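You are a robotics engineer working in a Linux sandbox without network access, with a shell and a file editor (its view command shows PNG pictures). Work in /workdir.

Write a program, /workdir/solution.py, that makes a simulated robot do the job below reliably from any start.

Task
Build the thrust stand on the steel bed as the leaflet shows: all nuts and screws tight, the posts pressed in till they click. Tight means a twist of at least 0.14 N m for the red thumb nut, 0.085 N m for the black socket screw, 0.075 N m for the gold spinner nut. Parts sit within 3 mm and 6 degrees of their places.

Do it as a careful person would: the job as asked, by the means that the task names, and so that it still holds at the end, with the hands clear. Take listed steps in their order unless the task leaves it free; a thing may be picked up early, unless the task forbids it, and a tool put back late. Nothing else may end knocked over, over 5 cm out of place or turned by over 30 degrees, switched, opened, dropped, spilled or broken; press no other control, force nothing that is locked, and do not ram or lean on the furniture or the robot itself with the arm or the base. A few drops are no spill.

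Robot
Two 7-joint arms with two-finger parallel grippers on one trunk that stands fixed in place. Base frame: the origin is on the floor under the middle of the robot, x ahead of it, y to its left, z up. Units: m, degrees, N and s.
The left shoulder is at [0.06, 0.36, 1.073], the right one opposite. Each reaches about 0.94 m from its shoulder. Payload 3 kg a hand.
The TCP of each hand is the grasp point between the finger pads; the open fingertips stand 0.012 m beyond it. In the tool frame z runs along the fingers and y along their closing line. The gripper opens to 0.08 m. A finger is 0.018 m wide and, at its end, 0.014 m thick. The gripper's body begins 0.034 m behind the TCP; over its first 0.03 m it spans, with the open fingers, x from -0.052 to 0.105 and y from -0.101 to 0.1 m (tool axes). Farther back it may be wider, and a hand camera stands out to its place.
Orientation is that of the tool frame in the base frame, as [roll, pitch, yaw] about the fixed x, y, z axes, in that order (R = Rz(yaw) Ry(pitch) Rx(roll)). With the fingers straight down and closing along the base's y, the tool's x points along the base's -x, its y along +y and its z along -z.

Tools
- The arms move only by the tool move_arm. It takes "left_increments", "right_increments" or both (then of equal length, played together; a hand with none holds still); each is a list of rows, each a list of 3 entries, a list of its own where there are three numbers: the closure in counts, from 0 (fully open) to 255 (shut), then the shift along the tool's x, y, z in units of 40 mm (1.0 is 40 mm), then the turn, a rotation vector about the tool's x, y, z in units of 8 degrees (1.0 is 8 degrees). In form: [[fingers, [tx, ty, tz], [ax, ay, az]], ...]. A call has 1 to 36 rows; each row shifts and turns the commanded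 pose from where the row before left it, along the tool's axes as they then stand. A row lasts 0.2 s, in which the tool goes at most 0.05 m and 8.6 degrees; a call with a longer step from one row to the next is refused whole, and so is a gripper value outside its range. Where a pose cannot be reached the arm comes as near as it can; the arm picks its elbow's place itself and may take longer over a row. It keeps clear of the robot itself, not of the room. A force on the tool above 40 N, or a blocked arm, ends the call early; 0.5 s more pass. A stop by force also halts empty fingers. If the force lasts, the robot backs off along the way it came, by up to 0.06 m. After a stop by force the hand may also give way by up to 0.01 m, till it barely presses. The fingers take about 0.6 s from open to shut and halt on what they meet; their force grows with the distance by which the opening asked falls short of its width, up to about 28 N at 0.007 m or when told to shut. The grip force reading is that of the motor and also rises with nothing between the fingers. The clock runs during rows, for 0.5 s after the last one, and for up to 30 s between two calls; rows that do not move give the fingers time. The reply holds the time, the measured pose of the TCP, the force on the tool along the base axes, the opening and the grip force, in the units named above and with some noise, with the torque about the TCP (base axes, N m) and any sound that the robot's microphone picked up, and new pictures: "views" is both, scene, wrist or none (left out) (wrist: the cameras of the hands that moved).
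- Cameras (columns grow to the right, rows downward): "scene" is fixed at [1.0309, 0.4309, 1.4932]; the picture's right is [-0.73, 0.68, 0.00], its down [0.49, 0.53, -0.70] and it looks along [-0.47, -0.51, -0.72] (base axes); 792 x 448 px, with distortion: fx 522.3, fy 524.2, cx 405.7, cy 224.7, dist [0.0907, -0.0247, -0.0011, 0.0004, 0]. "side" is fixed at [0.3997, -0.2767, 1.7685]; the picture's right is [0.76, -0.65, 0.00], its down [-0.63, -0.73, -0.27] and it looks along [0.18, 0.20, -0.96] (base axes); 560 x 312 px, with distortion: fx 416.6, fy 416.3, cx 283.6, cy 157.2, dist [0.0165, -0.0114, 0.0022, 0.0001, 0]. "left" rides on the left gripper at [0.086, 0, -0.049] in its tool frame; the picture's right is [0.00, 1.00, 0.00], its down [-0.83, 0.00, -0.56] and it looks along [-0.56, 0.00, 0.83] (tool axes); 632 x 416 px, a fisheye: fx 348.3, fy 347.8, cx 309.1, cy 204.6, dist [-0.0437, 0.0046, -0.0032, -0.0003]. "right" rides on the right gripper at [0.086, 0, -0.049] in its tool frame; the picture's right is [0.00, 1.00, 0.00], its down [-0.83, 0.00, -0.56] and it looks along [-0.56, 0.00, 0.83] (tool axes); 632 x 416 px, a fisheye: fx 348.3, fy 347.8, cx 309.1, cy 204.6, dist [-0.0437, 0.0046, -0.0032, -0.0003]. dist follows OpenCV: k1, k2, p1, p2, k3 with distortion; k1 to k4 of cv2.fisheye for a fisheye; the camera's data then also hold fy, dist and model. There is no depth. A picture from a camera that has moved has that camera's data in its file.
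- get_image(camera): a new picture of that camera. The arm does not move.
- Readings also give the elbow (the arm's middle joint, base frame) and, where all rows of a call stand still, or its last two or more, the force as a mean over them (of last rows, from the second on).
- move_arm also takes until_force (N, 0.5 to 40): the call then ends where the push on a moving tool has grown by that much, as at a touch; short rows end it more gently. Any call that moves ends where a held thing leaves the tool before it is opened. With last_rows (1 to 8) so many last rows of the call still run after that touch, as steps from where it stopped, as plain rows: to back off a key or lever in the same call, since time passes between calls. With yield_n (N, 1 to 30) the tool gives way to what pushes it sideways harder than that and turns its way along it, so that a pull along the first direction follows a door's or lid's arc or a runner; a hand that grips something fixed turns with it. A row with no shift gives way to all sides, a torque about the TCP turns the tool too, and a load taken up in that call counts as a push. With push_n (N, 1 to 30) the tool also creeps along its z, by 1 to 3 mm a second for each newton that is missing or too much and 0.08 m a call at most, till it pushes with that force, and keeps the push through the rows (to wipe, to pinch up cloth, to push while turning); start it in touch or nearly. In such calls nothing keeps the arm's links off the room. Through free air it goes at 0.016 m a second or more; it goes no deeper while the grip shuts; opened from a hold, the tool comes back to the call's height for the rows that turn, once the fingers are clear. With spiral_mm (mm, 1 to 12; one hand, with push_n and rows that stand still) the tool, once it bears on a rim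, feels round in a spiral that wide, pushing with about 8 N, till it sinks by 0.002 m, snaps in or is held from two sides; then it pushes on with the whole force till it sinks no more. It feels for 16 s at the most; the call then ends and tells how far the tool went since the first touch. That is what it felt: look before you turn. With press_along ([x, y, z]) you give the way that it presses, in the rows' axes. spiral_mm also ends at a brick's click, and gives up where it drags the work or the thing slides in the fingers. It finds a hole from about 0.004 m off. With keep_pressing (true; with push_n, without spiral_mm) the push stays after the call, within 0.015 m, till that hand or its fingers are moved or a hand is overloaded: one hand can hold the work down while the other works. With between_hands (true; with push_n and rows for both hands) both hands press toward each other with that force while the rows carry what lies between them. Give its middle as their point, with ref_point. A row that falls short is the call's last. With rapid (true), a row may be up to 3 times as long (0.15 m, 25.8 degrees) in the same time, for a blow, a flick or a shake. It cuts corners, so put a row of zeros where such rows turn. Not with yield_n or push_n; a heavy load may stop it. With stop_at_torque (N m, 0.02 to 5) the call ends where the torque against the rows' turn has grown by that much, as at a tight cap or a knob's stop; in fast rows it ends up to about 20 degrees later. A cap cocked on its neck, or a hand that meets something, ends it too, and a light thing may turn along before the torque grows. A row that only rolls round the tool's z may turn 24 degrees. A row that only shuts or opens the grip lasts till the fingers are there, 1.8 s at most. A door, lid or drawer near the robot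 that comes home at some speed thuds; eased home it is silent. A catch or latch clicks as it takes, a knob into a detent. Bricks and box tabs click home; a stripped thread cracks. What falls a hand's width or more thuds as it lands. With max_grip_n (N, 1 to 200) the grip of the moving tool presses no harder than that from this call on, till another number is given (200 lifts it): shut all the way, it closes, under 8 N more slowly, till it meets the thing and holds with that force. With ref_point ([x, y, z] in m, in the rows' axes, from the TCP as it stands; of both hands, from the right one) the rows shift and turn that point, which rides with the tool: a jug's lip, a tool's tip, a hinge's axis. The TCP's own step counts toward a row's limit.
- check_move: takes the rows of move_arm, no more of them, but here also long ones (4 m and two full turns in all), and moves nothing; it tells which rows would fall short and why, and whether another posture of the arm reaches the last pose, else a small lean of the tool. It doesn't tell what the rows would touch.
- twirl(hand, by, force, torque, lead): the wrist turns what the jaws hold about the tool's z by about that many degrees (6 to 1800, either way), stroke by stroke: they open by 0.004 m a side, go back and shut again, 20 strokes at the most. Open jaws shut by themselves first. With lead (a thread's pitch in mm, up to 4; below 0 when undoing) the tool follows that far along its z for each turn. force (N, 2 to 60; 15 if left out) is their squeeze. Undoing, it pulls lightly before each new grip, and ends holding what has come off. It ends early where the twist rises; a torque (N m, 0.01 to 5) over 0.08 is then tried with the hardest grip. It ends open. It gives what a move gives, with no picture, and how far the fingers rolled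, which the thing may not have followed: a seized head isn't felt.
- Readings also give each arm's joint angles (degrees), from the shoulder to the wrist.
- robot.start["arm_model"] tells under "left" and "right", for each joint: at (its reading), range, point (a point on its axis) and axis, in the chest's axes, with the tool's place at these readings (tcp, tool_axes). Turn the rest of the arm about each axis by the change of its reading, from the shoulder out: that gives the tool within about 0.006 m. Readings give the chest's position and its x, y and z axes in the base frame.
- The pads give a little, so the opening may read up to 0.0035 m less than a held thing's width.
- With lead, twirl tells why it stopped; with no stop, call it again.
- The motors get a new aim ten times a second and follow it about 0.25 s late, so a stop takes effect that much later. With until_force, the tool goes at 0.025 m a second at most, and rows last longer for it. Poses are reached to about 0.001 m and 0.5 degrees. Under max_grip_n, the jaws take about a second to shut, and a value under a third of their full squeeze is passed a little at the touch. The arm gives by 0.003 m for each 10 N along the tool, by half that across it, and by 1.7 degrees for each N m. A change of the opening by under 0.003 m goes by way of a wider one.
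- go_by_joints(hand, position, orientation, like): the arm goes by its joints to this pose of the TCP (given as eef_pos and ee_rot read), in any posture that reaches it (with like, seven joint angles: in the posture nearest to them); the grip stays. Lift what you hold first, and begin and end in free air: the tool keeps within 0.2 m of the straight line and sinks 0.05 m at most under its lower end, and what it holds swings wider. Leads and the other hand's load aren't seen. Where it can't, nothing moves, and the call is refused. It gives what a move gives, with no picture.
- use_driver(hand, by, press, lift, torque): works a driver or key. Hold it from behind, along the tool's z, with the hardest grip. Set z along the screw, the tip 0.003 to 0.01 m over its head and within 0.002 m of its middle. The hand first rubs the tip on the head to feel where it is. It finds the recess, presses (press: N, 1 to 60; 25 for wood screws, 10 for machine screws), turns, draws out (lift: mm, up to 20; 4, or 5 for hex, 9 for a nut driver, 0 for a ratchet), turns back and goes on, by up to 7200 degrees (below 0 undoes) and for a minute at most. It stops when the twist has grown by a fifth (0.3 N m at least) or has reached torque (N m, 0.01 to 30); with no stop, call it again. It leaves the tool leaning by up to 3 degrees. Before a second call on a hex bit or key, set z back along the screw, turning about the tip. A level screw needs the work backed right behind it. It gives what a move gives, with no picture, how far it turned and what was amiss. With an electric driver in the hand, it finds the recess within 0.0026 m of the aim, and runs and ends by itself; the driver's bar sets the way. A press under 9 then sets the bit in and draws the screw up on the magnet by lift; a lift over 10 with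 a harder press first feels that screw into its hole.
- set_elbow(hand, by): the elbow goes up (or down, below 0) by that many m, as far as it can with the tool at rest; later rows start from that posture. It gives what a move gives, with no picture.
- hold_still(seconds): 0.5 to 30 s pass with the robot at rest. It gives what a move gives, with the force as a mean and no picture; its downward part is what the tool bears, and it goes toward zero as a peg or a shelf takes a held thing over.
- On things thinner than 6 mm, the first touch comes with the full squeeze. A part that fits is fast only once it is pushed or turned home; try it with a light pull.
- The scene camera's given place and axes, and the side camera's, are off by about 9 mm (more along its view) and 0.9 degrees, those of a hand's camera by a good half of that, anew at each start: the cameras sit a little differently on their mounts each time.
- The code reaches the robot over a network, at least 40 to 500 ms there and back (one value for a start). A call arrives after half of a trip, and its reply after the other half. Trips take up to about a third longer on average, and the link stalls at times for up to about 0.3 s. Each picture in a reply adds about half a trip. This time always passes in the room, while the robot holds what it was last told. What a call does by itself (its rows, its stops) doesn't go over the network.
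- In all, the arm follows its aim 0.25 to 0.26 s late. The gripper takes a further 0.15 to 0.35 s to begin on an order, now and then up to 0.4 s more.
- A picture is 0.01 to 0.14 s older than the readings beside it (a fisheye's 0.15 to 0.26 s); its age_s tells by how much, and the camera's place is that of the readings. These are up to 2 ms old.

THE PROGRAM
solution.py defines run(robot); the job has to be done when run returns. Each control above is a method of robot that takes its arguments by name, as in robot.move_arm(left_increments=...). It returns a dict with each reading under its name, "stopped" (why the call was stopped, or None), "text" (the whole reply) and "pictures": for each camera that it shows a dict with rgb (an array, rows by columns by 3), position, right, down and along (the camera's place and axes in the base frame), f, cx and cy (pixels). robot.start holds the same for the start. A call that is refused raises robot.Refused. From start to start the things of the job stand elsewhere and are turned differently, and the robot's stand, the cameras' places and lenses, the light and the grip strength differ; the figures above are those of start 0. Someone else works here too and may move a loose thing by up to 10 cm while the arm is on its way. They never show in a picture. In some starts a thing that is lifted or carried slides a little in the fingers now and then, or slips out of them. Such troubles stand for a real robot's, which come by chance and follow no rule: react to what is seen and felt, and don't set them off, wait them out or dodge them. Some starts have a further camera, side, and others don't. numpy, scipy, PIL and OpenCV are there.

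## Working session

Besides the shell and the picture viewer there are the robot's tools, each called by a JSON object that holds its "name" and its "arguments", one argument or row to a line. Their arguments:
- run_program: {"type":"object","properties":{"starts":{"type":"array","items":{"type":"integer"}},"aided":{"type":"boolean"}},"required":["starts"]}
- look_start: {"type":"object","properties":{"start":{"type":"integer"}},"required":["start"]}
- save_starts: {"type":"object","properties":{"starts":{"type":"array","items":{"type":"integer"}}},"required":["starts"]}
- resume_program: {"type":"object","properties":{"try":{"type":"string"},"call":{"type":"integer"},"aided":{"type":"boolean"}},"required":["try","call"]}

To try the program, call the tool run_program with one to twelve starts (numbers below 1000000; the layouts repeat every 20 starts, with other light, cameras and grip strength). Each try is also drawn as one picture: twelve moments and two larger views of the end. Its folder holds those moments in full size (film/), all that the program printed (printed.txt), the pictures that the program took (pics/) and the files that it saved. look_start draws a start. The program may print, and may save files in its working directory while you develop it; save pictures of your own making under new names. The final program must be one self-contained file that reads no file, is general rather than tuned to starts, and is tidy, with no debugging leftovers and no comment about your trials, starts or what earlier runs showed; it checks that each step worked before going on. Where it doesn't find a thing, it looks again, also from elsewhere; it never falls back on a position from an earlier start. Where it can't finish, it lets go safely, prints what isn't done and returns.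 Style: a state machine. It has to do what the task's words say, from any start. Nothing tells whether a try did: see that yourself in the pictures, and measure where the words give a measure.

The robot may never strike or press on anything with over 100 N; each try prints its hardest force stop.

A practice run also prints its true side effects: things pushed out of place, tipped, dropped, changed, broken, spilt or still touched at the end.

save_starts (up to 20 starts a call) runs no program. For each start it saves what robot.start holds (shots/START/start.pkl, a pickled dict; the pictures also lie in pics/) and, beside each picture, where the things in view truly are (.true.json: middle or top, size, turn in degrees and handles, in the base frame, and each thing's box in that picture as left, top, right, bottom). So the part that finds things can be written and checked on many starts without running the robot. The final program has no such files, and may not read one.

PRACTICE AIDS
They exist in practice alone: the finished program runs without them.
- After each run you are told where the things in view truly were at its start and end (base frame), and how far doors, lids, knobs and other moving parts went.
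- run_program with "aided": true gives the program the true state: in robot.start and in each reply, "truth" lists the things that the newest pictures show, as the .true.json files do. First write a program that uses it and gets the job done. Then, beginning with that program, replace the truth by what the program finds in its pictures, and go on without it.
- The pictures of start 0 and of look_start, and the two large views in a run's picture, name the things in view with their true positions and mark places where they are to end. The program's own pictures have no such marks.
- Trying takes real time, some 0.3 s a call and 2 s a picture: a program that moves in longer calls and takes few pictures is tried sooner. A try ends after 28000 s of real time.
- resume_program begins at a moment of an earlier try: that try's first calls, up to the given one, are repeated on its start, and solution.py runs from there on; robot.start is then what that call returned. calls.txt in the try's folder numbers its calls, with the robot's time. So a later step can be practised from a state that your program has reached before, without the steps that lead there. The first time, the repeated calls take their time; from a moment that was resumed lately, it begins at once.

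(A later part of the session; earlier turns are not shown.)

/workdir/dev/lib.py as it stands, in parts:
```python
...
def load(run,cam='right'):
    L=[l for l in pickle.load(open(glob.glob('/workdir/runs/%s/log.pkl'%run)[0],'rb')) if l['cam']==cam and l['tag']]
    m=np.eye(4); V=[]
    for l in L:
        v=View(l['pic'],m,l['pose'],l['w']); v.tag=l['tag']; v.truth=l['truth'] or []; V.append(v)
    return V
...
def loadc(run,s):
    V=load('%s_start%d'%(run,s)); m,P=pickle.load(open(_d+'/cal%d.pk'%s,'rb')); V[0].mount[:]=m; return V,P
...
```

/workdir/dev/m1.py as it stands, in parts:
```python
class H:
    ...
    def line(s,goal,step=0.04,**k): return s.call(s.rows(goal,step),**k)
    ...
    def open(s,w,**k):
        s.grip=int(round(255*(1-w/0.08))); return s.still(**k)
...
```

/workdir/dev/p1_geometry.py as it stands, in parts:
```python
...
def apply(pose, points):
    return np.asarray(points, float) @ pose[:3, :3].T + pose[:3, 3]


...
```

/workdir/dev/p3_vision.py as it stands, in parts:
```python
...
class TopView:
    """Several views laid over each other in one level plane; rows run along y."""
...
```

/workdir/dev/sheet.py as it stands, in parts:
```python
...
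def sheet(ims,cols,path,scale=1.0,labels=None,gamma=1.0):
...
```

```bash
cd /workdir/dev; cat lib.py tap.py lg.sh t8.py m1.py m4.py m3.py
```

```text
# dev: loads the parts of the program into this namespace + helpers
import glob,os,pickle,time
_d=os.path.dirname(os.path.abspath(__file__))
for _f in sorted(glob.glob(_d+'/p[0-9]*.py')): exec(compile(open(_f).read(),_f,'exec'))
from sheet import sheet
np.set_printoptions(precision=2,suppress=True,linewidth=200)
def load(run,cam='right'):
    L=[l for l in pickle.load(open(glob.glob('/workdir/runs/%s/log.pkl'%run)[0],'rb')) if l['cam']==cam and l['tag']]
    m=np.eye(4); V=[]
    for l in L:
        v=View(l['pic'],m,l['pose'],l['w']); v.tag=l['tag']; v.truth=l['truth'] or []; V.append(v)
    return V
def overlay(items,view,size=330,pad=14,gamma=0.75,blockers=(),dots=True):
    ls=[Outline(s,p,view,blockers) for s,p in items]
    px=np.vstack([l.pixels for l in ls])
    if not len(px): return np.zeros((size,size,3),np.uint8)
    c=(px.min(0)+px.max(0))/2; h=np.ptp(px,axis=0).max()/2+pad; k=size/2/h
    A=np.array([[k,0,size/2-k*c[0]],[0,k,size/2-k*c[1]]])
    im=cv2.warpAffine(view.rgb,A,(size,size),flags=cv2.INTER_CUBIC); im=(255*(im/255.)**gamma).astype(np.uint8)
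    if dots:
      for p in px@A[:,:2].T+A[:,2]: cv2.circle(im,tuple(np.round(p*16).astype(int).tolist()),12,(255,255,0),-1,cv2.LINE_AA,4)
    return im
def show_twist(T): t=pose_twist(T); return np.append(t[:3]*1e3,np.degrees(t[3:]))
ORIGIN={'block':(0,0,6),'cell':(-53.5,0,13.25),'thumb':(0,0,7),'motor':(0,0,24),'screw':(0,0,9),'driver':(0,0,71.5),'propeller':(0,0,4.5),'spinner':(0,0,11),'post':(0,0,38),'guard ring':(6.75,0,8),'bed':(-30,0,18)}
def true_poses(truth,name):
    return [flat(*t['centre'],t['yaw'])@shift(*(-np.array(ORIGIN[name])*MM)) for t in truth if name in t['name']]
def loadc(run,s):
    V=load('%s_start%d'%(run,s)); m,P=pickle.load(open(_d+'/cal%d.pk'%s,'rb')); V[0].mount[:]=m; return V,P
SH={'block':SPACER,'cell':CELL,'thumb':THUMB_NUT,'motor':MOTOR,'screw':SCREW,'driver':DRIVER,'propeller':PROPELLER,'spinner':SPINNER,'post':POST,'guard ring':RING}
import time as _t, pickle as _pk
class Tap:
    """development only: logs every call"""
    def __init__(s,r):
        s._r=r; s.start=r.start; s.Refused=r.Refused; s._f=open('log.txt','w'); s._n=0; s._t0=_t.time()
    def __getattr__(s,name):
        fn=getattr(s._r,name)
        def call(**k):
            s._n+=1
            d={a:(('%d rows g%d'%(len(b),b[-1][0])) if a.endswith('increments') else b) for a,b in k.items()}
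            try: rep=fn(**k)
            except s._r.Refused as e:
                s._f.write('#%d %s %s REFUSED %s\n'%(s._n,name,d,e)); s._f.flush(); raise
            h=k.get('hand') or ('left' if 'left_increments' in k and 'right_increments' not in k else 'right')
            known=('clock','left_','right_','chest','left joints','right joints','taken')
            extra=[l for l in rep['text'].split('\n') if not l.startswith(known)]
            st=''
            if h+'_eef_pos' in rep:
                st='t%.1f p%s r%s F%s M%s w%.4f gf%.1f'%(rep['clock'],rep[h+'_eef_pos'],rep[h+'_ee_rot'],rep[h+'_contact_force'],rep[h+'_moment'],rep[h+'_gripper_width'],rep[h+'_finger_force'])
            s._f.write('#%d [%.0f] %s %s %s %s %s\n'%(s._n,_t.time()-s._t0,name,d,st,('STOP '+str(rep['stopped'])) if rep.get('stopped') else '',' | '.join(extra))); s._f.flush()
            s.last=rep
            return rep
        return call
#!/bin/bash
# compact log view: lg.sh run from to
sed -n "${2:-1},${3:-\$}p" /workdir/runs/$1*/log.txt | sed -e "s/'right_increments': //; s/'left_increments': /L /; s/'hand': 'right', //; s/'position.*'like': [^]]*]//; s/move_arm //; s/the commanded pose is now the measured one//; s/'//g; s/, /,/g" | cut -c1-${4:-420}
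from lib import *
NM={'bed':'bed','guard ring':'guard ring','load cell':'cell','motor':'motor','spacer':'block','propeller':'propeller','thumb nut':'thumb','spinner nut':'spinner','screw':'screw'}
for s in (1,2,5):
    V,B=loadc('010',s); V=V[:6]; tr=[t for v in V for t in v.truth]
    W=Bench(); W.height=B[2,3]-0.01; c=apply(B,BED.centre); area=((c[0]-.33,c[0]+.33),(c[1]-.48,c[1]+.55))
    t0=time.time(); W.find_wall(V,area); print(s,'wall',(np.polyval(W.wall,[.4,.8])-c[1])*1e3,W.mat_front-c[0],round(time.time()-t0,1))
    for n,k in (('bed',1),('leaflet',1),('driver stand',1),('rack',1),('guard ring',1),('load cell',1),('motor',1),('spacer',1),('propeller',1),('thumb nut',2),('spinner nut',1),('screw',2)):
        t0=time.time(); F=W.detect(KINDS[n],V[:1] if n=='bed' else V,area,W.height+0.013 if n=='propeller' else None)
        e=[]
        for sc,P in F[:k]:
            W.add(n,P)
            e.append(round(min([distance(P,T) for T in true_poses(tr,NM[n])]+[9])*1e3,1) if n in NM else ((P[:2,3]-c[:2])*1e3).round().tolist()+[round(yaw_of(P))])
        print('  ',n,e,np.array([f[0] for f in F[:k+2]]),round(time.time()-t0,1))
class H:
    def __init__(s,robot,side):
        s.r=robot; s.side=side; s.M=ArmModel(robot.start,side); s.take(robot.start); s.aim=s.pose.copy()
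        s.grip=0 if s.w>0.078 else (255 if robot.start[side+'_finger_force']>5 else int(255*(1-s.w/0.08)))
    def take(s,rep):
        s.rep=rep
        s.pose=shift(*rep[s.side+'_eef_pos']); s.pose[:3,:3]=Rotation.from_euler('xyz',rep[s.side+'_ee_rot'],degrees=True).as_matrix()
        s.w=rep[s.side+'_gripper_width']; s.F=np.array(rep[s.side+'_contact_force'])
        if rep['stopped']: s.aim=s.pose.copy()
        for t in rep.get('truth') or []: TR.append(t)
        for c,p in (rep.get('pictures') or {}).items(): LOG.append(dict(tag=TAG[0],cam=c,pic=p,pose=s.pose.copy(),w=s.w,truth=rep.get('truth')))
        return rep
    def rows(s,goal,step=0.04):
        rel=inverse(s.aim)@goal; rv=Rotation.from_matrix(rel[:3,:3]).as_rotvec(degrees=True)
        n=max(1,math.ceil(np.linalg.norm(rel[:3,3])/step),math.ceil(np.linalg.norm(rv)/8))
        s.aim=goal.copy()
        return [[s.grip,(Rotation.from_rotvec(-rv*i/n,degrees=True).apply(rel[:3,3])/n/0.04).tolist(),(rv/n/8).tolist()] for i in range(n)]
    def call(s,rows,**k): return s.take(s.r.move_arm(**{s.side+'_increments':rows},**k))
    def line(s,goal,step=0.04,**k): return s.call(s.rows(goal,step),**k)
    def still(s,n=1,**k): return s.call([[s.grip,[0,0,0],[0,0,0]]]*n,**k)
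    def open(s,w,**k):
        s.grip=int(round(255*(1-w/0.08))); return s.still(**k)
    def hop(s,goal,e=0):
        q,m=s.M.solve([goal],e)
        rep=s.take(s.r.go_by_joints(hand=s.side,position=goal[:3,3].tolist(),orientation=Rotation.from_matrix(goal[:3,:3]).as_euler('xyz',degrees=True).tolist(),like=np.degrees(q[0]).tolist()))
        s.aim=goal.copy()
        print('hop',np.degrees(q[0]).round(0),rep[s.side+'_joint angles'],s.err(goal))
    def err(s,goal): return ((s.pose[:3,3]-goal[:3,3])*1e3).round(1),np.degrees(Rotation.from_matrix(s.pose[:3,:3]@goal[:3,:3].T).as_rotvec()).round(1)
    def servo(s,goal,tol=0.00035):
        for i in range(4):
            d=goal[:3,3]-s.pose[:3,3]
            if np.hypot(d[0],d[1])<tol and abs(d[2])<0.001: break
            s.line(shift(*(0.75*d))@s.aim)
        print('  servo',i,s.err(goal))
    def look(s,tag):
        TAG[0]=tag; return s.still(views='wrist')
TR=[];LOG=[];TAG=['']
def truth(name,k=0):
    c=[t for t in TR if t['name'].endswith(name)]
    return c
def show(name):
    for t in LOG[-1]['truth'] or []:
        if name in t['name']: print('   truth',t['name'],t['centre'],t['yaw'],t['tilt'],t['foot_top_z'])
def pick(A,p,yaw,w,tag,h=0.06):
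    G=pointing_down(p,yaw)
    A.grip=int(255*(1-w/0.08)); A.line(shift(z=max(0,0.93-A.aim[2,3]))@A.aim)
    A.hop(raised(G,0.93-p[2]))
    A.line(raised(G,h)); A.look(tag+' hover'); show(tag)
    A.line(raised(G,0.02)); A.servo(raised(G,0.02))
    A.line(raised(A.aim,-0.02),step=0.01); print('  at',A.err(G))
    A.grip=255; A.still(); print('  gripped',A.w,A.err(G)); g=A.pose.copy()
    A.line(raised(A.aim,0.06),step=0.02); A.look(tag+' held'); show(tag)
    return g
def carry(A,G,h,tag):
    A.line(shift(z=max(0,0.93-A.aim[2,3]))@A.aim)
    A.hop(raised(G,0.93-G[2,3]))
    A.line(raised(G,h)); A.servo(raised(G,h)); A.look(tag+' over'); show(tag)
def done(A,w,tag):
    A.open(w); A.aim=A.pose.copy(); A.line(raised(A.aim,0.06)); A.look(tag+' placed'); show(tag)
def finish(): pickle.dump(LOG,open('log.pkl','wb'))
import pickle
np.set_printoptions(precision=4,suppress=True,linewidth=200)
BX,BY=0.5379,-0.1749
import os,sys,traceback
def now(name,near):
    c=[t for t in LOG[-1]['truth'] or [] if name in t['name']]
    return min(c,key=lambda t:np.hypot(t['centre'][0]-near[0],t['centre'][1]-near[1])) if c else None
def pick2(A,name,p,yaw,w,h=0.07,e=0,off=(0,0),top=0.93):
    p=np.array(p,float)
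    A.grip=int(255*(1-w/0.08)); A.line(shift(z=max(0,top-A.aim[2,3]))@A.aim)
    G=pointing_down(p+[*off,0],yaw)
    try: A.hop(raised(G,top-p[2]),e)
    except A.r.Refused: A.line(raised(G,top-p[2]))
    A.line(raised(G,h)); A.look(name+' hover'); show(name)
    t=now(name,p)
    if t and np.hypot(*(np.array(t['centre'][:2])-p[:2]))>0.002: print('MOVED',name,p,t); p[:2]=t['centre'][:2]; G=pointing_down(p+[*off,0],yaw)
    A.line(raised(G,0.02)); A.servo(raised(G,0.02))
    A.line(raised(A.aim,-0.02),step=0.01); print('  at',A.err(G))
    A.grip=255; A.still(); print('  gripped',A.w,A.err(G)); g=A.pose.copy()
    A.line(raised(A.aim,0.06),step=0.02); A.look(name+' held'); show(name)
def carry2(A,G,h,tag,top=0.93):
    A.line(shift(z=max(0,top-A.aim[2,3]))@A.aim)
    try: A.hop(raised(G,top-G[2,3]))
    except A.r.Refused: A.line(shift(0.1,0.05,0)@A.aim); A.hop(raised(G,top-G[2,3]))
    A.line(raised(G,h)); A.servo(raised(G,h)); A.look(tag+' over'); show(tag)
def setin(A,G,h,tol=0.003,sp=4):
    A.line(raised(A.aim,-h-0.004),until_force=3); print('touch',A.err(G),A.F)
    if A.pose[2,3]>G[2,3]+tol:
        A.still(4,push_n=8,spiral_mm=sp); print('spiral',A.err(G),A.F,A.rep['stopped'])
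def twirls(A,G,lead,torque,force,tag,n=6):
    for k in range(n):
        r=A.take(A.r.twirl(hand='right',by=1800,lead=lead,torque=torque,force=force)); print('twirl',A.err(G)[0],A.F,A.w,r['stopped'])
        A.aim=A.pose.copy(); A.grip=int(255*(1-A.w/0.08)); A.look(tag+' twirled'); show(tag)
        if r['stopped']: break
        A.line(pointing_down([G[0,3],G[1,3],max(A.pose[2,3],G[2,3])],yaw_of(A.pose)-180))
def probe(A,G,tag):
    A.line(pointing_down([G[0,3],G[1,3],max(A.pose[2,3],G[2,3])],yaw_of(A.pose)-180))
    w=A.w; A.grip=255; A.still()
    for k in range(6):
        r=A.call([[255,[0,0,0],[0,0,0.25]]]*2); r2=A.r.hold_still(seconds=1)
        print('probe',r['right_ee_rot'][2],r['right_moment'],r2['right_moment'])
    A.open(w); A.look(tag+' probed'); show(tag)
def run(robot):
    v=int(os.getcwd().split('start')[-1])//20; sys.stdout=open('out.txt','w',buffering=1)
    robot=Tap(robot)
    A=H(robot,'right'); L=H(robot,'left')
    force=[28,60,40,20,28,60][v%6]; tq=[0.2,0.2,0.17,0.17,0.25,0.17][v%6]
    try:
        L.line(shift(z=max(0,1.1-L.aim[2,3]))@L.aim)
        L.hop(pointing_down([0.30,0.62,1.15],0))
        pick2(A,'block',[0.396,-0.057,0.756],69,0.04)
        G=pointing_down([BX,BY+0.1055,0.766],90); carry2(A,G,0.052,'block'); setin(A,G,0.052,0.004); done(A,0.04,'block')
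        pick2(A,'cell',[0.330,-0.170,0.756],81,0.04)
        G=pointing_down([BX,BY+0.0535,0.778],-90); carry2(A,G,0.04,'cell'); setin(A,G,0.04,0.004); done(A,0.04,'cell')
        if v<6:
          for p,u in (([0.423,-0.182,0.7545],0.082),([0.381,0.057,0.7545],0.129)):
            pick2(A,'thumb',p,0,0.034)
            G=pointing_down([BX,BY+u,0.784+0.0145],0)
            carry2(A,G,0.018,'thumb')
            A.line(raised(A.aim,-0.018),until_force=3); print(A.err(G),A.F)
            twirls(A,G,1.0,tq,force,'thumb',5); probe(A,G,'thumb')
            done(A,0.034,'thumb')
        pick2(A,'motor',[0.342,-0.370,0.758],59,0.048,e=0.18)
        G=pointing_down([BX,BY,0.784-0.006+0.018],90); carry2(A,G,0.014,'motor'); setin(A,G,0.014); done(A,0.048,'motor')
        for p,u,yaw,py in (([0.409,-0.340,0.763],0.024,-90,-90),([0.515,-0.422,0.763],-0.024,90,175)):
            pick2(A,'screw',p,py,0.022,off=pointing_down([0,0,0],py)[:2,0]*0.002)
            G=pointing_down([BX,BY+u+np.sign(u)*0.002,0.784+0.023],yaw)
            carry2(A,G,0.014,'screw'); setin(A,G,0.014,0.003,3); done(A,0.02,'screw')
        pick2(A,'driver',[0.458,-0.427,0.872],0,0.045,0.07,top=0.97)
        z0=0.872-0.744
        for u in (0.024,-0.024):
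            G=pointing_down([BX,BY+u,0.802+z0],0)
            carry2(A,G,0.006,'driver',0.98); show('screw')
            for k in range(5):
                r=A.take(robot.use_driver(hand='right',by=3600,press=10,lift=5,torque=[0.13,0.11,0.15][v%3])); print('driver',A.err(G),A.F,A.w,r['stopped']); A.aim=A.pose.copy()
                A.look('driver on'); show('driver'); show('screw')
                if r['stopped']: break
                tip=A.pose@np.array([0,0,z0,1])
                A.line(pointing_down(tip[:3]+[0,0,z0],yaw_of(A.pose)-180))
            A.line(raised(A.aim,0.03))
        G=pointing_down([0.458,-0.427,0.872],0); carry2(A,G,0.05,'driver',0.98); setin(A,G,0.05); done(A,0.045,'driver')
        pick2(A,'propeller',[0.578,-0.377,0.7655],102,0.03,top=0.95)
        G=pointing_down([BX,BY,0.811+0.0125],90); carry2(A,G,0.022,'propeller'); setin(A,G,0.022,0.004); done(A,0.03,'propeller')
        pick2(A,'spinner',[0.63,-0.32,0.757],90,0.03)
        G=pointing_down([BX,BY,0.820+0.017],90); carry2(A,G,0.016,'spinner')
        A.line(raised(A.aim,-0.018),until_force=3); print(A.err(G),A.F)
        twirls(A,G,0.8,[0.11,0.13,0.1][v%3],force,'spinner',4); show('propeller'); probe(A,G,'spinner'); done(A,0.03,'spinner'); show('propeller')
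        for y,a,yaw in ((0.135,-90,0),(0.09,30,90),(0.045,150,90)):
            pick2(A,'post',[0.44,y,0.808],90,0.028,top=0.95)
            G=pointing_down([BX+0.079*np.cos(np.radians(a)),BY+0.079*np.sin(np.radians(a)),0.806],yaw)
            carry2(A,G,0.014,'post',0.95)
            A.line(raised(A.aim,-0.018),until_force=3); print('touch',A.err(G),A.F)
            if v%2: A.still(4,push_n=25,spiral_mm=3); print('spiral',A.err(G),A.F,A.rep['stopped'])
            else:
                for k in range(10):
                    A.call(A.rows(raised(A.aim,-0.0015))+[[255,[0,0,0],[0,0,0]]]*2); print('press',A.err(G)[0],A.F)
                    if A.rep['stopped'] or abs(A.F[2])>30: break
            A.look('post pressed'); show('post')
            A.line(raised(A.pose,0.0)); done(A,0.028,'post')
        c=np.array([0.5665,0.1161]); o=0.0712*np.array([np.cos(np.radians(196)),np.sin(np.radians(196))])
        pick2(A,'guard ring',[0.573,0.118,0.755],106,0.025,off=c+o-[0.573,0.118])
        G=pointing_down([BX+0.0712*np.cos(np.radians(210)),BY+0.0712*np.sin(np.radians(210)),0.823],120)
        carry2(A,G,0.02,'guard ring'); setin(A,G,0.02); done(A,0.025,'guard ring')
        for yaw in (0,90,-90):
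            T=pointing_down([BX,BY,0.92],yaw); A.hop(T); A.look('end')
    except Exception: traceback.print_exc()
    finally: finish()
import time
def run(robot):
    robot=Tap(robot); t0=time.time(); print('T0',time.strftime('%H:%M:%S'))
    A=H(robot,'right'); L=H(robot,'left')
    try:
        bed=[t for t in robot.start['truth'] if t['name']=='steel bed'][0]['centre']
        bx,by=bed[0],bed[1]
        L.line(shift(z=max(0,1.1-L.aim[2,3]))@L.aim)
        L.hop(pointing_down([0.30,0.62,1.15],0))
        A.line(shift(z=max(0,1.05-A.aim[2,3]))@A.aim)
        def cam_at(p,yaw,tilt):
            T=pointing_down([0,0,0],yaw,tilt); T[:3,3]=np.array(p)-T[:3,:3]@CAMERA_ON_TOOL; return T
        A.hop(cam_at([0.50,-0.25,1.15],0,-15)); A.look('first')
        for dx,dy,z,yaw,tilt in ((-0.13,-0.2,1.03,0,-25),(-0.13,0.0,1.03,0,-25),(-0.13,0.22,1.03,0,-25),(-0.03,0.2,1.05,0,-10),(-0.03,-0.2,1.05,0,-10)):
            A.hop(cam_at([bx+dx,by+dy,z],yaw,tilt)); A.look('survey')
        for yaw,tilt,d in ((0,0,0.2),(90,0,0.2),(-90,0,0.2),(0,-30,0.2),(0,15,0.2)):
            T=pointing_down([0,0,0],yaw,tilt); along=T[:3,:3]@np.array([-0.56,0,0.83])
            A.hop(cam_at(np.array([bx,by,0.75])-along*d,yaw,tilt)); A.look('bed')
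    finally: finish(); print('T1',time.strftime('%H:%M:%S'))
```

View /workdir/start0/pics/000_scene.png

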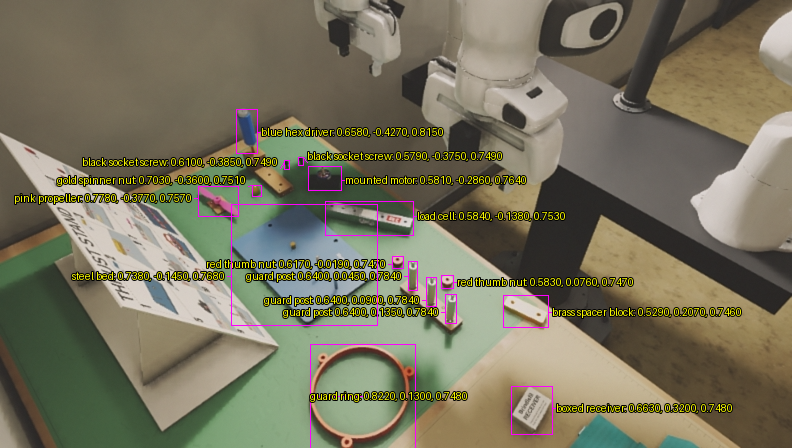

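```bash
cd /workdir/dev && cat sheet.py && cat > /tmp/a.py <<'E'
from lib import *
V,B=loadc('010',2)
ims=[v.rgb for v in V[:6]]
im=np.vstack([np.hstack(ims[0:2]),np.hstack(ims[2:4]),np.hstack(ims[4:6])])
cv2.imwrite('/workdir/v/a.png',im[...,::-1])
E
PYTHONPATH=. python3 /tmp/a.py; python3 - <<'E'
import json,glob
for s in range(20):
    T={}
    for f in glob.glob('/workdir/shots/%d/pics/*.true.json'%s):
        d=json.load(open(f)); d=d if isinstance(d,list) else d.get('things',d)
        for t in d: T[(t['name'],round(t['centre'][0],2),round(t['centre'][1],2))]=t
    bed=[t for t in T.values() if t['name']=='steel bed']
    if not bed: print(s,'no bed'); continue
    b=bed[0]['centre']
    print(s,'bed',b[:2],' '.join('%s(%d,%d,%d)'%(t['name'].split()[-1][:5],(t['centre'][0]-b[0])*1e3,(t['centre'][1]-b[1])*1e3,t['yaw']) for t in sorted(T.values(),key=lambda t:t['name']) if t['name'] not in('steel bed','guard post','blue hex driver','pink propeller')))
E
```

```text
import cv2,numpy as np
def sheet(ims,cols,path,scale=1.0,labels=None,gamma=1.0):
    out=[]
    for k,i in enumerate(ims):
        i=np.ascontiguousarray(i)
        if i.ndim==2: i=cv2.cvtColor(i,cv2.COLOR_GRAY2RGB)
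        if gamma!=1: i=(255*(i/255.)**gamma).astype(np.uint8)
        if scale!=1: i=cv2.resize(i,None,fx=scale,fy=scale,interpolation=cv2.INTER_CUBIC)
        i=i.copy()
        if labels: cv2.putText(i,str(labels[k]),(4,16),0,0.55,(255,255,0),1,cv2.LINE_AA)
        out.append(i)
    h=max(i.shape[0] for i in out); w=max(i.shape[1] for i in out)
    out=[np.pad(i,((0,h-i.shape[0]),(0,w-i.shape[1]),(0,0))) for i in out]
    while len(out)%cols: out.append(out[0]*0)
    cv2.imwrite(path,np.vstack([np.hstack(out[r:r+cols]) for r in range(0,len(out),cols)])[:,:,::-1])
0 bed [0.738, -0.145] screw(-159,-230,-90) screw(-128,-240,-87) recei(-74,464,-170) block(-208,352,-75) nut(-35,-215,-129) ring(83,275,157) cell(-154,6,-59) motor(-157,-141,-44) nut(-121,126,-48) nut(-155,220,55)
1 bed [0.638, -0.145] screw(-121,-360,45) screw(133,-120,125) recei(-75,464,-170) block(-181,196,97) nut(-228,-105,-141) ring(26,309,5) cell(-168,15,95) motor(-167,-175,42) nut(115,153,48) nut(-6,186,24)
2 bed [0.638, -0.244] screw(118,-270,-147) screw(108,114,-96) recei(-75,463,-170) block(-136,140,-23) nut(-111,-122,128) ring(41,263,145) cell(-198,-82,-78) motor(-26,-183,99) nut(-203,329,-79) nut(-184,266,8)
3 bed [0.688, -0.195] screw(-160,145,43) screw(-229,-168,-142) recei(-74,465,-170) block(-190,77,-100) nut(-221,-38,28) ring(51,298,-21) cell(-154,-71,-89) motor(-184,-265,95) nut(-162,230,-84) nut(-86,361,-74)
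4 no bed
5 bed [0.588, -0.145] screw(-168,-277,37) screw(112,-90,18) recei(-74,464,-170) block(-32,177,-121) nut(-211,-89,-143) ring(180,283,-116) cell(-146,-12,73) motor(-137,-344,-160) nut(-195,-153,21) nut(-199,242,-21)
6 bed [0.638, -0.145] screw(-212,-198,62) screw(154,-135,-40) recei(-75,464,-170) block(-188,261,141) nut(192,-237,167) ring(20,336,-168) cell(-215,-15,-91) motor(-157,-139,-179) nut(-142,45,-82) nut(-227,366,39)
7 bed [0.588, -0.144] screw(-143,-111,91) screw(-188,-220,112) recei(-74,463,-170) block(-210,-54,76) nut(-139,62,-83) ring(125,318,178) cell(119,90,-86) motor(-151,-170,-17) nut(-138,-51,137) nut(-203,113,90)
8 bed [0.638, -0.244] screw(-215,-128,-71) screw(120,24,86) recei(-75,463,-170) block(-161,-112,81) nut(-16,-244,149) ring(40,261,-144) cell(-165,61,-91) motor(-167,-290,-53) nut(-114,93,119) nut(-113,-43,-30)
9 bed [0.588, -0.145] screw(213,-265,-171) screw(-124,-250,-161) recei(-74,464,-170) block(-203,141,62) nut(-24,-242,104) ring(75,221,5) cell(-128,-49,92) motor(-164,-205,-178) nut(-159,319,-78) nut(-210,236,12)
10 bed [0.538, -0.145] screw(-187,-276,-47) screw(126,-156,-173) recei(-75,464,-170) block(17,365,-172) nut(-166,-219,144) ring(16,250,2) cell(-167,-66,-118) motor(-17,-300,-86) nut(-130,96,53) nut(-188,222,-57)
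11 bed [0.538, -0.145] screw(-23,-277,-112) screw(-129,-195,85) block(-142,88,-111) nut(91,-175,87) ring(34,263,16) leafl(253,-83,-94) cell(-208,-25,81) motor(-196,-225,-121) nut(-115,-37,-84) nut(-157,201,19)
12 bed [0.588, -0.144] screw(-132,-162,84) screw(130,61,-22) recei(-74,463,-170) block(-176,129,137) nut(111,-141,13) ring(42,258,-97) cell(-137,-16,-94) motor(-26,-276,70) nut(-165,206,178) nut(-201,49,-130)
13 no bed
14 bed [0.588, -0.194] screw(87,-152,-10) screw(112,2,-63) recei(-74,464,-170) block(-131,340,8) nut(120,-229,-161) ring(18,222,4) cell(-135,-44,-107) motor(-212,25,-74) nut(-158,76,-26) nut(3,334,153)
15 bed [0.638, -0.144] screw(-214,-275,38) screw(-143,-322,20) recei(-75,463,-170) block(-220,208,-117) nut(-231,-241,-8) ring(52,244,-4) cell(-140,34,-80) motor(-27,-324,-64) nut(-197,287,17) nut(-184,347,27)
16 bed [0.638, -0.144] screw(-133,-197,-68) screw(-205,-354,122) recei(-75,463,-170) block(-196,207,112) nut(-19,-358,103) ring(97,300,-14) cell(-156,65,-100) motor(-184,-107,65) nut(-217,-10,-68) nut(-52,225,152)
17 bed [0.588, -0.194] screw(154,-68,5) screw(-22,-185,-62) block(-207,209,-110) nut(-87,-357,142) ring(53,263,127) leafl(307,16,-87) cell(-159,81,-130) motor(-177,-168,-156) nut(-128,347,94) nut(-138,-21,107)
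18 bed [0.538, -0.345] screw(-152,37,22) screw(93,-199,-172) recei(-75,464,-170) block(-142,323,-94) nut(-171,-360,-78) ring(98,354,-14) cell(-139,-69,-114) motor(-161,-253,-88) nut(6,177,-82) nut(-146,119,113)
19 bed [0.638, -0.145] screw(-7,-264,-156) screw(-113,-7,23) recei(-75,464,-170) block(-195,200,119) nut(-204,-175,28) ring(40,274,113) cell(-164,-23,84) motor(-164,-278,155) nut(-192,356,-23) nut(-123,364,-52)Traceback (most recent call last):
  File "/tmp/a.py", line 1, in <module>
    from lib import *
  File "/workdir/dev/lib.py", line 4, in <module>
    for _f in sorted(glob.glob(_d+'/p[0-9]*.py')): exec(compile(open(_f).read(),_f,'exec'))
                                                   ~~~~^^^^^^^^^^^^^^^^^^^^^^^^^^^^^^^^^^^^
  File "/workdir/dev/p1_geometry.py", line 12, in <module>
    import cv2
ModuleNotFoundError: No module named 'cv2'
```

View /workdir/v/a.png

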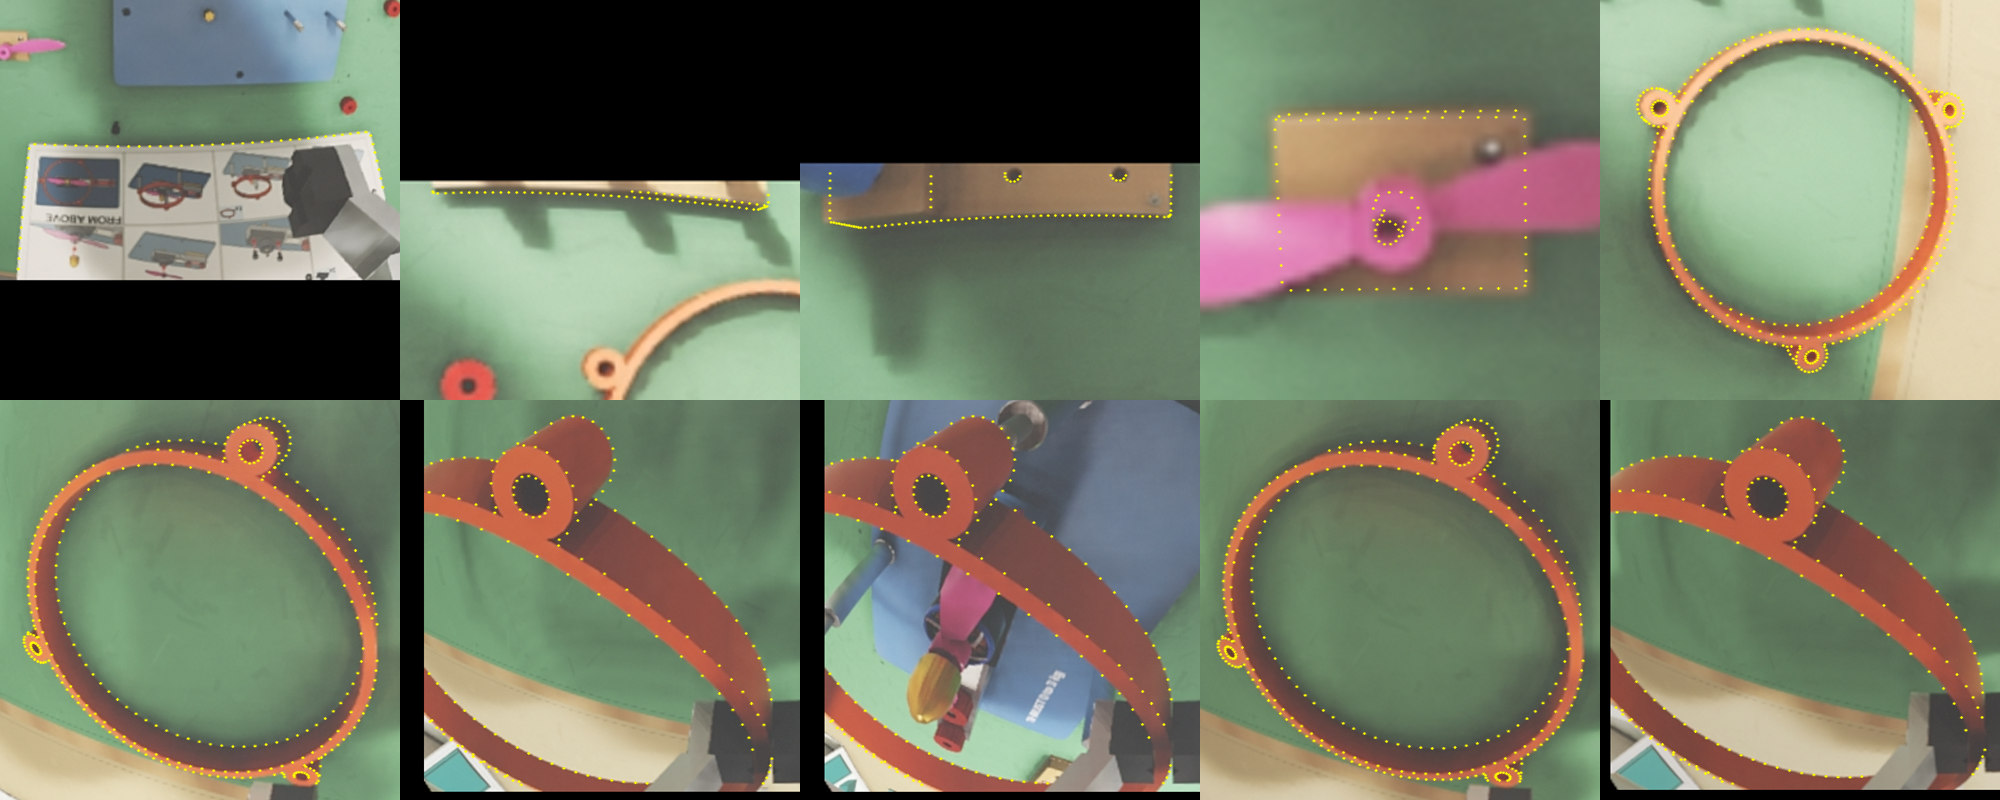

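```bash
cd /workdir/dev && echo $PYTHONPATH && cp /tmp/a.py ./a.py && python3 a.py
```

```text
(no output)
```

View /workdir/v/a.png

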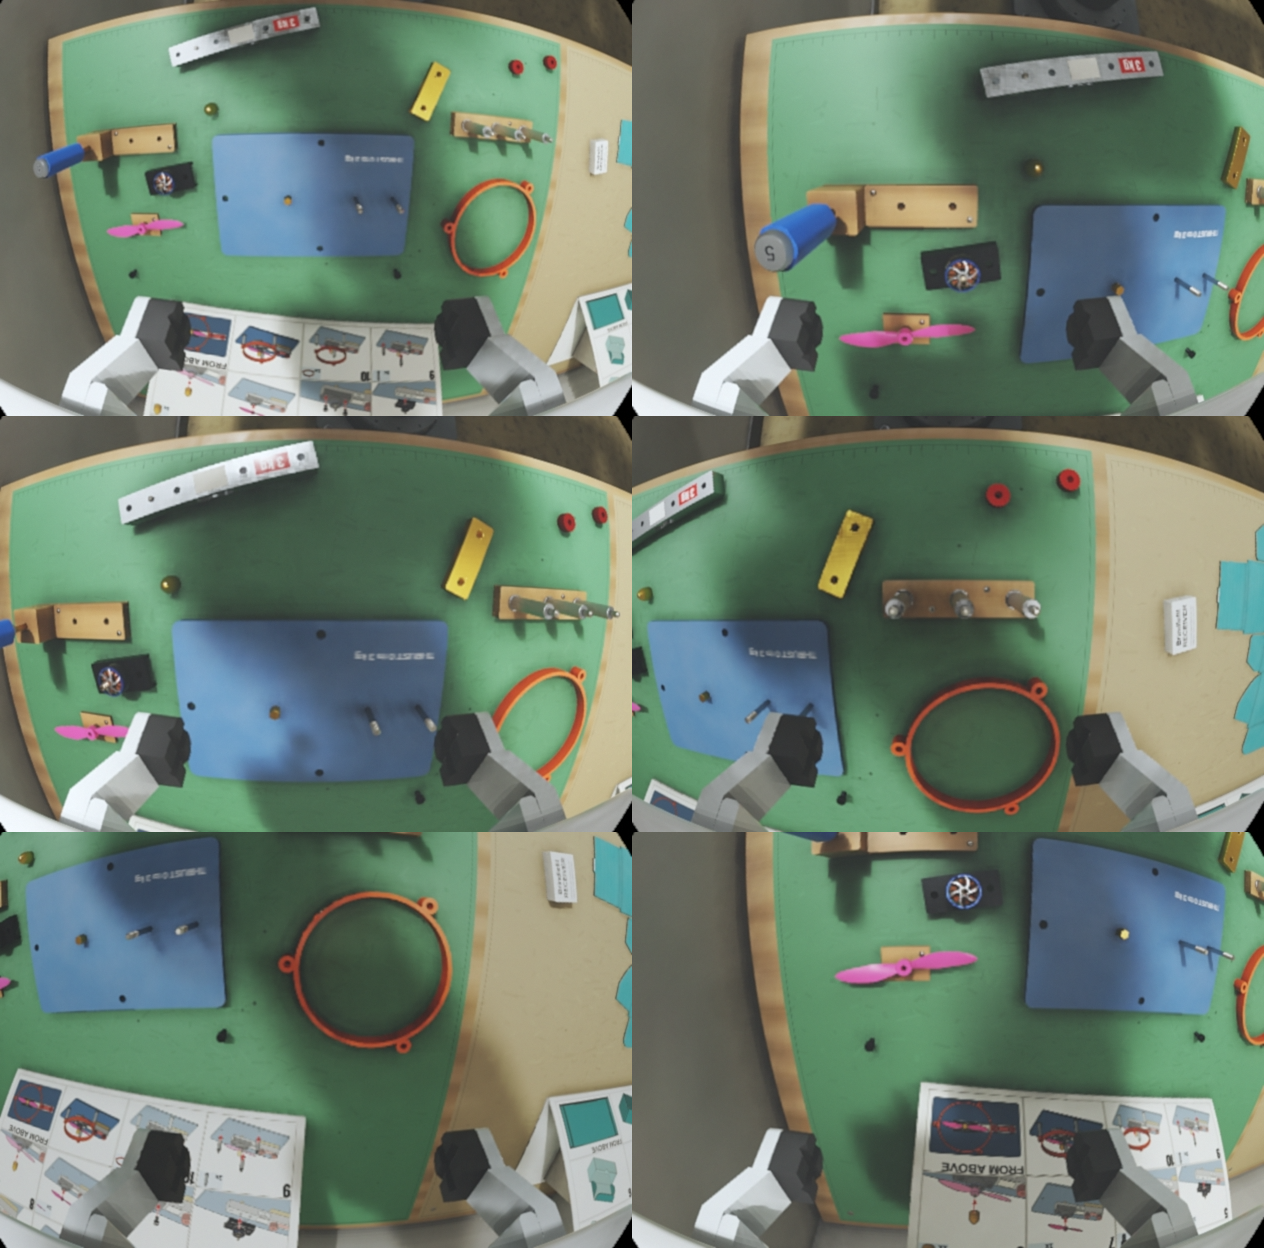

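```bash
cd /workdir/dev && cat > a.py <<'E'
from lib import *
ims=[]
for s in (1,2):
    V,B=loadc('010',s); V=V[:6]; c=apply(B,BED.centre)
    area=((c[0]-.33,c[0]+.36),(c[1]-.48,c[1]+.55))
    top=TopView(V,area,B[2,3]-.01,0.001)
    im=np.clip(sum(w[...,None]*l for w,l in zip(top.weights,top.layers)),0,255).astype(np.uint8)
    im=np.ascontiguousarray(im)
    for y in (-.405,-.38,-.36): cv2.line(im,(0,int((y+.48)*1000)),(60,int((y+.48)*1000)),(255,255,0),1)
    ims.append(im)
sheet(ims,2,'/workdir/v/a.png')
E
python3 a.py; cat wall.py; cat t4.py; grep -n "left the tool" ../runs/011*/log.txt | cut -c1-330; grep -n -i "MOVED" ../runs/011*/out.txt | cut -c1-200
```

```text
import pickle,json
from cam import *; from sheet import sheet
ims=[]
for i in (3,5,7,11):
    s=pickle.load(open(f'../shots/{i}/start.pkl','rb')); v=View(s['pictures']['scene'])
    by={3:-0.195,5:-0.145,7:-0.144,11:-0.145}[i]
    im=cv2.resize(v.rgb,None,fx=1.25,fy=1.25)
    for dy,c in ((-0.40,(255,0,0)),(-0.45,(255,255,0)),(-0.5,(0,255,255))):
        P=np.array([[x,by+dy,0] for x in np.linspace(-0.3,0.6,30)])
        for u in v.project(P): cv2.circle(im,tuple((u*1.25).astype(int)),1,c,-1)
    P=np.array([[x,by-0.40,0.74] for x in np.linspace(0.3,1.0,30)])
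    for u in v.project(P): cv2.circle(im,tuple((u*1.25).astype(int)),1,(255,0,0),-1)
    ims.append(im)
sheet(ims,2,'../v/b.png')
from lib import *
import sys
D=[loadc('011',s)[0] for s in (11,31,51,71,91,111)]
def data(name,whats):
    out=[]
    for V in D:
        for what in whats:
          for v in [v for v in V if v.tag==name+' '+what][:2]:
            Ts=[(T,t) for T,t in zip(true_poses(v.truth,name),[t for t in v.truth if name in t['name']])]
            if not Ts: continue
            T,t=min(Ts,key=lambda a:np.linalg.norm((a[0][:2,3]-v.tool[:2,3])))
            if t['tilt']>(2 if name=='driver' else 1) or np.linalg.norm(T[:2,3]-v.tool[:2,3])>0.09: continue
            out.append((v,T,what))
    return out
def value(S,dat,tilt):
    tot=0
    for v,T,what in dat:
        P=refine(S,T,[v],T@shift(z=S.height/2),spread(.3,.5,.3,tilt,tilt,1),reaches=(2.5,1.5,1))
        l=Outline(S,P,v); o,c=l.match(2.0); w=l.weights*c
        tot+=(w@np.exp(-0.5*(o/1.0)**2))/max(w.sum(),1e-6)
    return tot/len(dat)
def tune(name,make,x,whats,tilt=0.3):
    dat=data(name,whats); x=np.array(x,float); best=value(make(*x),dat,tilt); b0=best
    for step in (1,0.5,0.5,0.25):
        for i in range(len(x)):
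            for d in (step,-step):
                y=x.copy(); y[i]+=d
                try: val=value(make(*y),dat,tilt)
                except Exception: continue
                if val>best+0.001: best,x=val,y; break
    print(name,len(dat),round(b0,3),round(best,3),x,flush=True)
J={
'thumb':(lambda a,b,c,d,e:Shape([("red",rod(a,(0,b))),("red",rod(c,(b,e)))],[(None,circle(d,z=e,sides=16))]),(8.5,4,9.8,3.2,14),('hover','held','over')),
'screw':(lambda a,b,c,d,e,f:Shape([("black",lathe((a,0),(c,b),(c,e),sides=16)),("black",lathe((d,e),(d,17.4),(f,18),sides=16))],spacing=1.5),(1.8,1.5,2.8,5,12,4.5),('hover','held')),
'spinner':(lambda a,b,c,d,e,f:Shape([("brass",lathe((a,0),(b,3),(c,8),(d,13),(e,18),(f,22)))]),(7.7,7.9,7.6,6.3,4,1),('hover','held','over')),
'post':(lambda a,b,c,d,e,f,g,h,i:Shape([(None,lathe((2.5,0),(4,2),(4,a),sides=16)),(None,rod(b,(a,c))),(None,lathe((d,c),(d,e-.5),(d-.5,e))),(None,lathe((f,e),(f,g),(h,i),sides=16))]),(7.5,8,9,6.2,63.5,3,73,2,75.5),('hover','held','over')),
'driver':(lambda a,b,c,d,e,f,g,h,i:Shape([(None,rod(a,(0,b),sides=12)),("blue",lathe((c,b),(d,e),(f,g))),(None,lathe((h,g),(h,141),(i,143)))],spacing=3),(2.8,60,9,11.5,66,11.8,136,11,9.5),('hover','held','over')),
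'guard ring':(lambda a,b,c,d:Shape([("orange",np.vstack([circle(r,z=z,sides=36)[[k,(k+1)%36]] for r in (a,b) for z in (0,16)])) for k in range(36)]+[("orange",rod(c,(0,16),x,y)) for x,y in GUARD_SPOTS],[(None,circle(d,x,y,16,16)) for x,y in GUARD_SPOTS],spacing=5),(70,73.9,7.8,3.5),('hover','held')),
'motor':(lambda a,b,c,d,e,f,g,h:Shape([("black",box((-a,a),(-b,b),(c,d))),("black",box((-a,a),(-b,-e),(0,c))),("black",box((-a,a),(e,b),(0,c))),("black",rod(f,(d,g))),(None,rod(h,(g,48),sides=12))]),(33,16,8,14,12.5,14,32,2.5),('hover','held')),
}
for n in sys.argv[1:]: tune(n,*J[n],tilt=1.5 if n=='driver' else 0.4)
../runs/011_start31/log.txt:16:#16 [25] move_arm {'right_increments': '1 rows g255'} t21.2 p[0.5374, -0.0698, 0.8177] r[179.9, 0.1, -90.1] F[0.5, -0.1, -0.2] M[-0.03, 0.0, -0.02] w0.0003 gf17.6 STOP stopped in row 1 (right hand): the held thing left the tool; the commanded pose is now the measured one stopped in row 1 (right han
../runs/011_start11/out.txt:135:MOVED driver [ 0.458 -0.427  0.872] {'name': 'blue hex driver', 'centre': [0.456, -0.427, 0.816], 'size': [0.026, 0.023, 0.143], 'yaw': -94.0, 'tilt': 2, 'foot_top_z': 
../runs/011_start111/out.txt:133:MOVED driver [ 0.458 -0.427  0.872] {'name': 'blue hex driver', 'centre': [0.456, -0.427, 0.816], 'size': [0.026, 0.023, 0.143], 'yaw': -93.0, 'tilt': 2, 'foot_top_z':
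../runs/011_start31/out.txt:135:MOVED driver [ 0.458 -0.427  0.872] {'name': 'blue hex driver', 'centre': [0.456, -0.427, 0.816], 'size': [0.026, 0.023, 0.143], 'yaw': -92.0, 'tilt': 2, 'foot_top_z': 
../runs/011_start31/out.txt:166:MOVED propeller [ 0.578  -0.377   0.7655] {'name': 'pink propeller', 'centre': [0.476, -0.275, 0.747], 'size': [0.127, 0.018, 0.009], 'yaw': 168.0, 'tilt': 157, 'foot_t
../runs/011_start51/out.txt:133:MOVED driver [ 0.458 -0.427  0.872] {'name': 'blue hex driver', 'centre': [0.456, -0.427, 0.816], 'size': [0.026, 0.023, 0.143], 'yaw': -91.0, 'tilt': 2, 'foot_top_z': 
../runs/011_start71/out.txt:139:MOVED driver [ 0.458 -0.427  0.872] {'name': 'blue hex driver', 'centre': [0.456, -0.427, 0.816], 'size': [0.026, 0.023, 0.143], 'yaw': -95.0, 'tilt': 2, 'foot_top_z': 
../runs/011_start91/out.txt:136:MOVED driver [ 0.458 -0.427  0.872] {'name': 'blue hex driver', 'centre': [0.456, -0.427, 0.816], 'size': [0.026, 0.023, 0.143], 'yaw': -95.0, 'tilt': 2, 'foot_top_z': 
```

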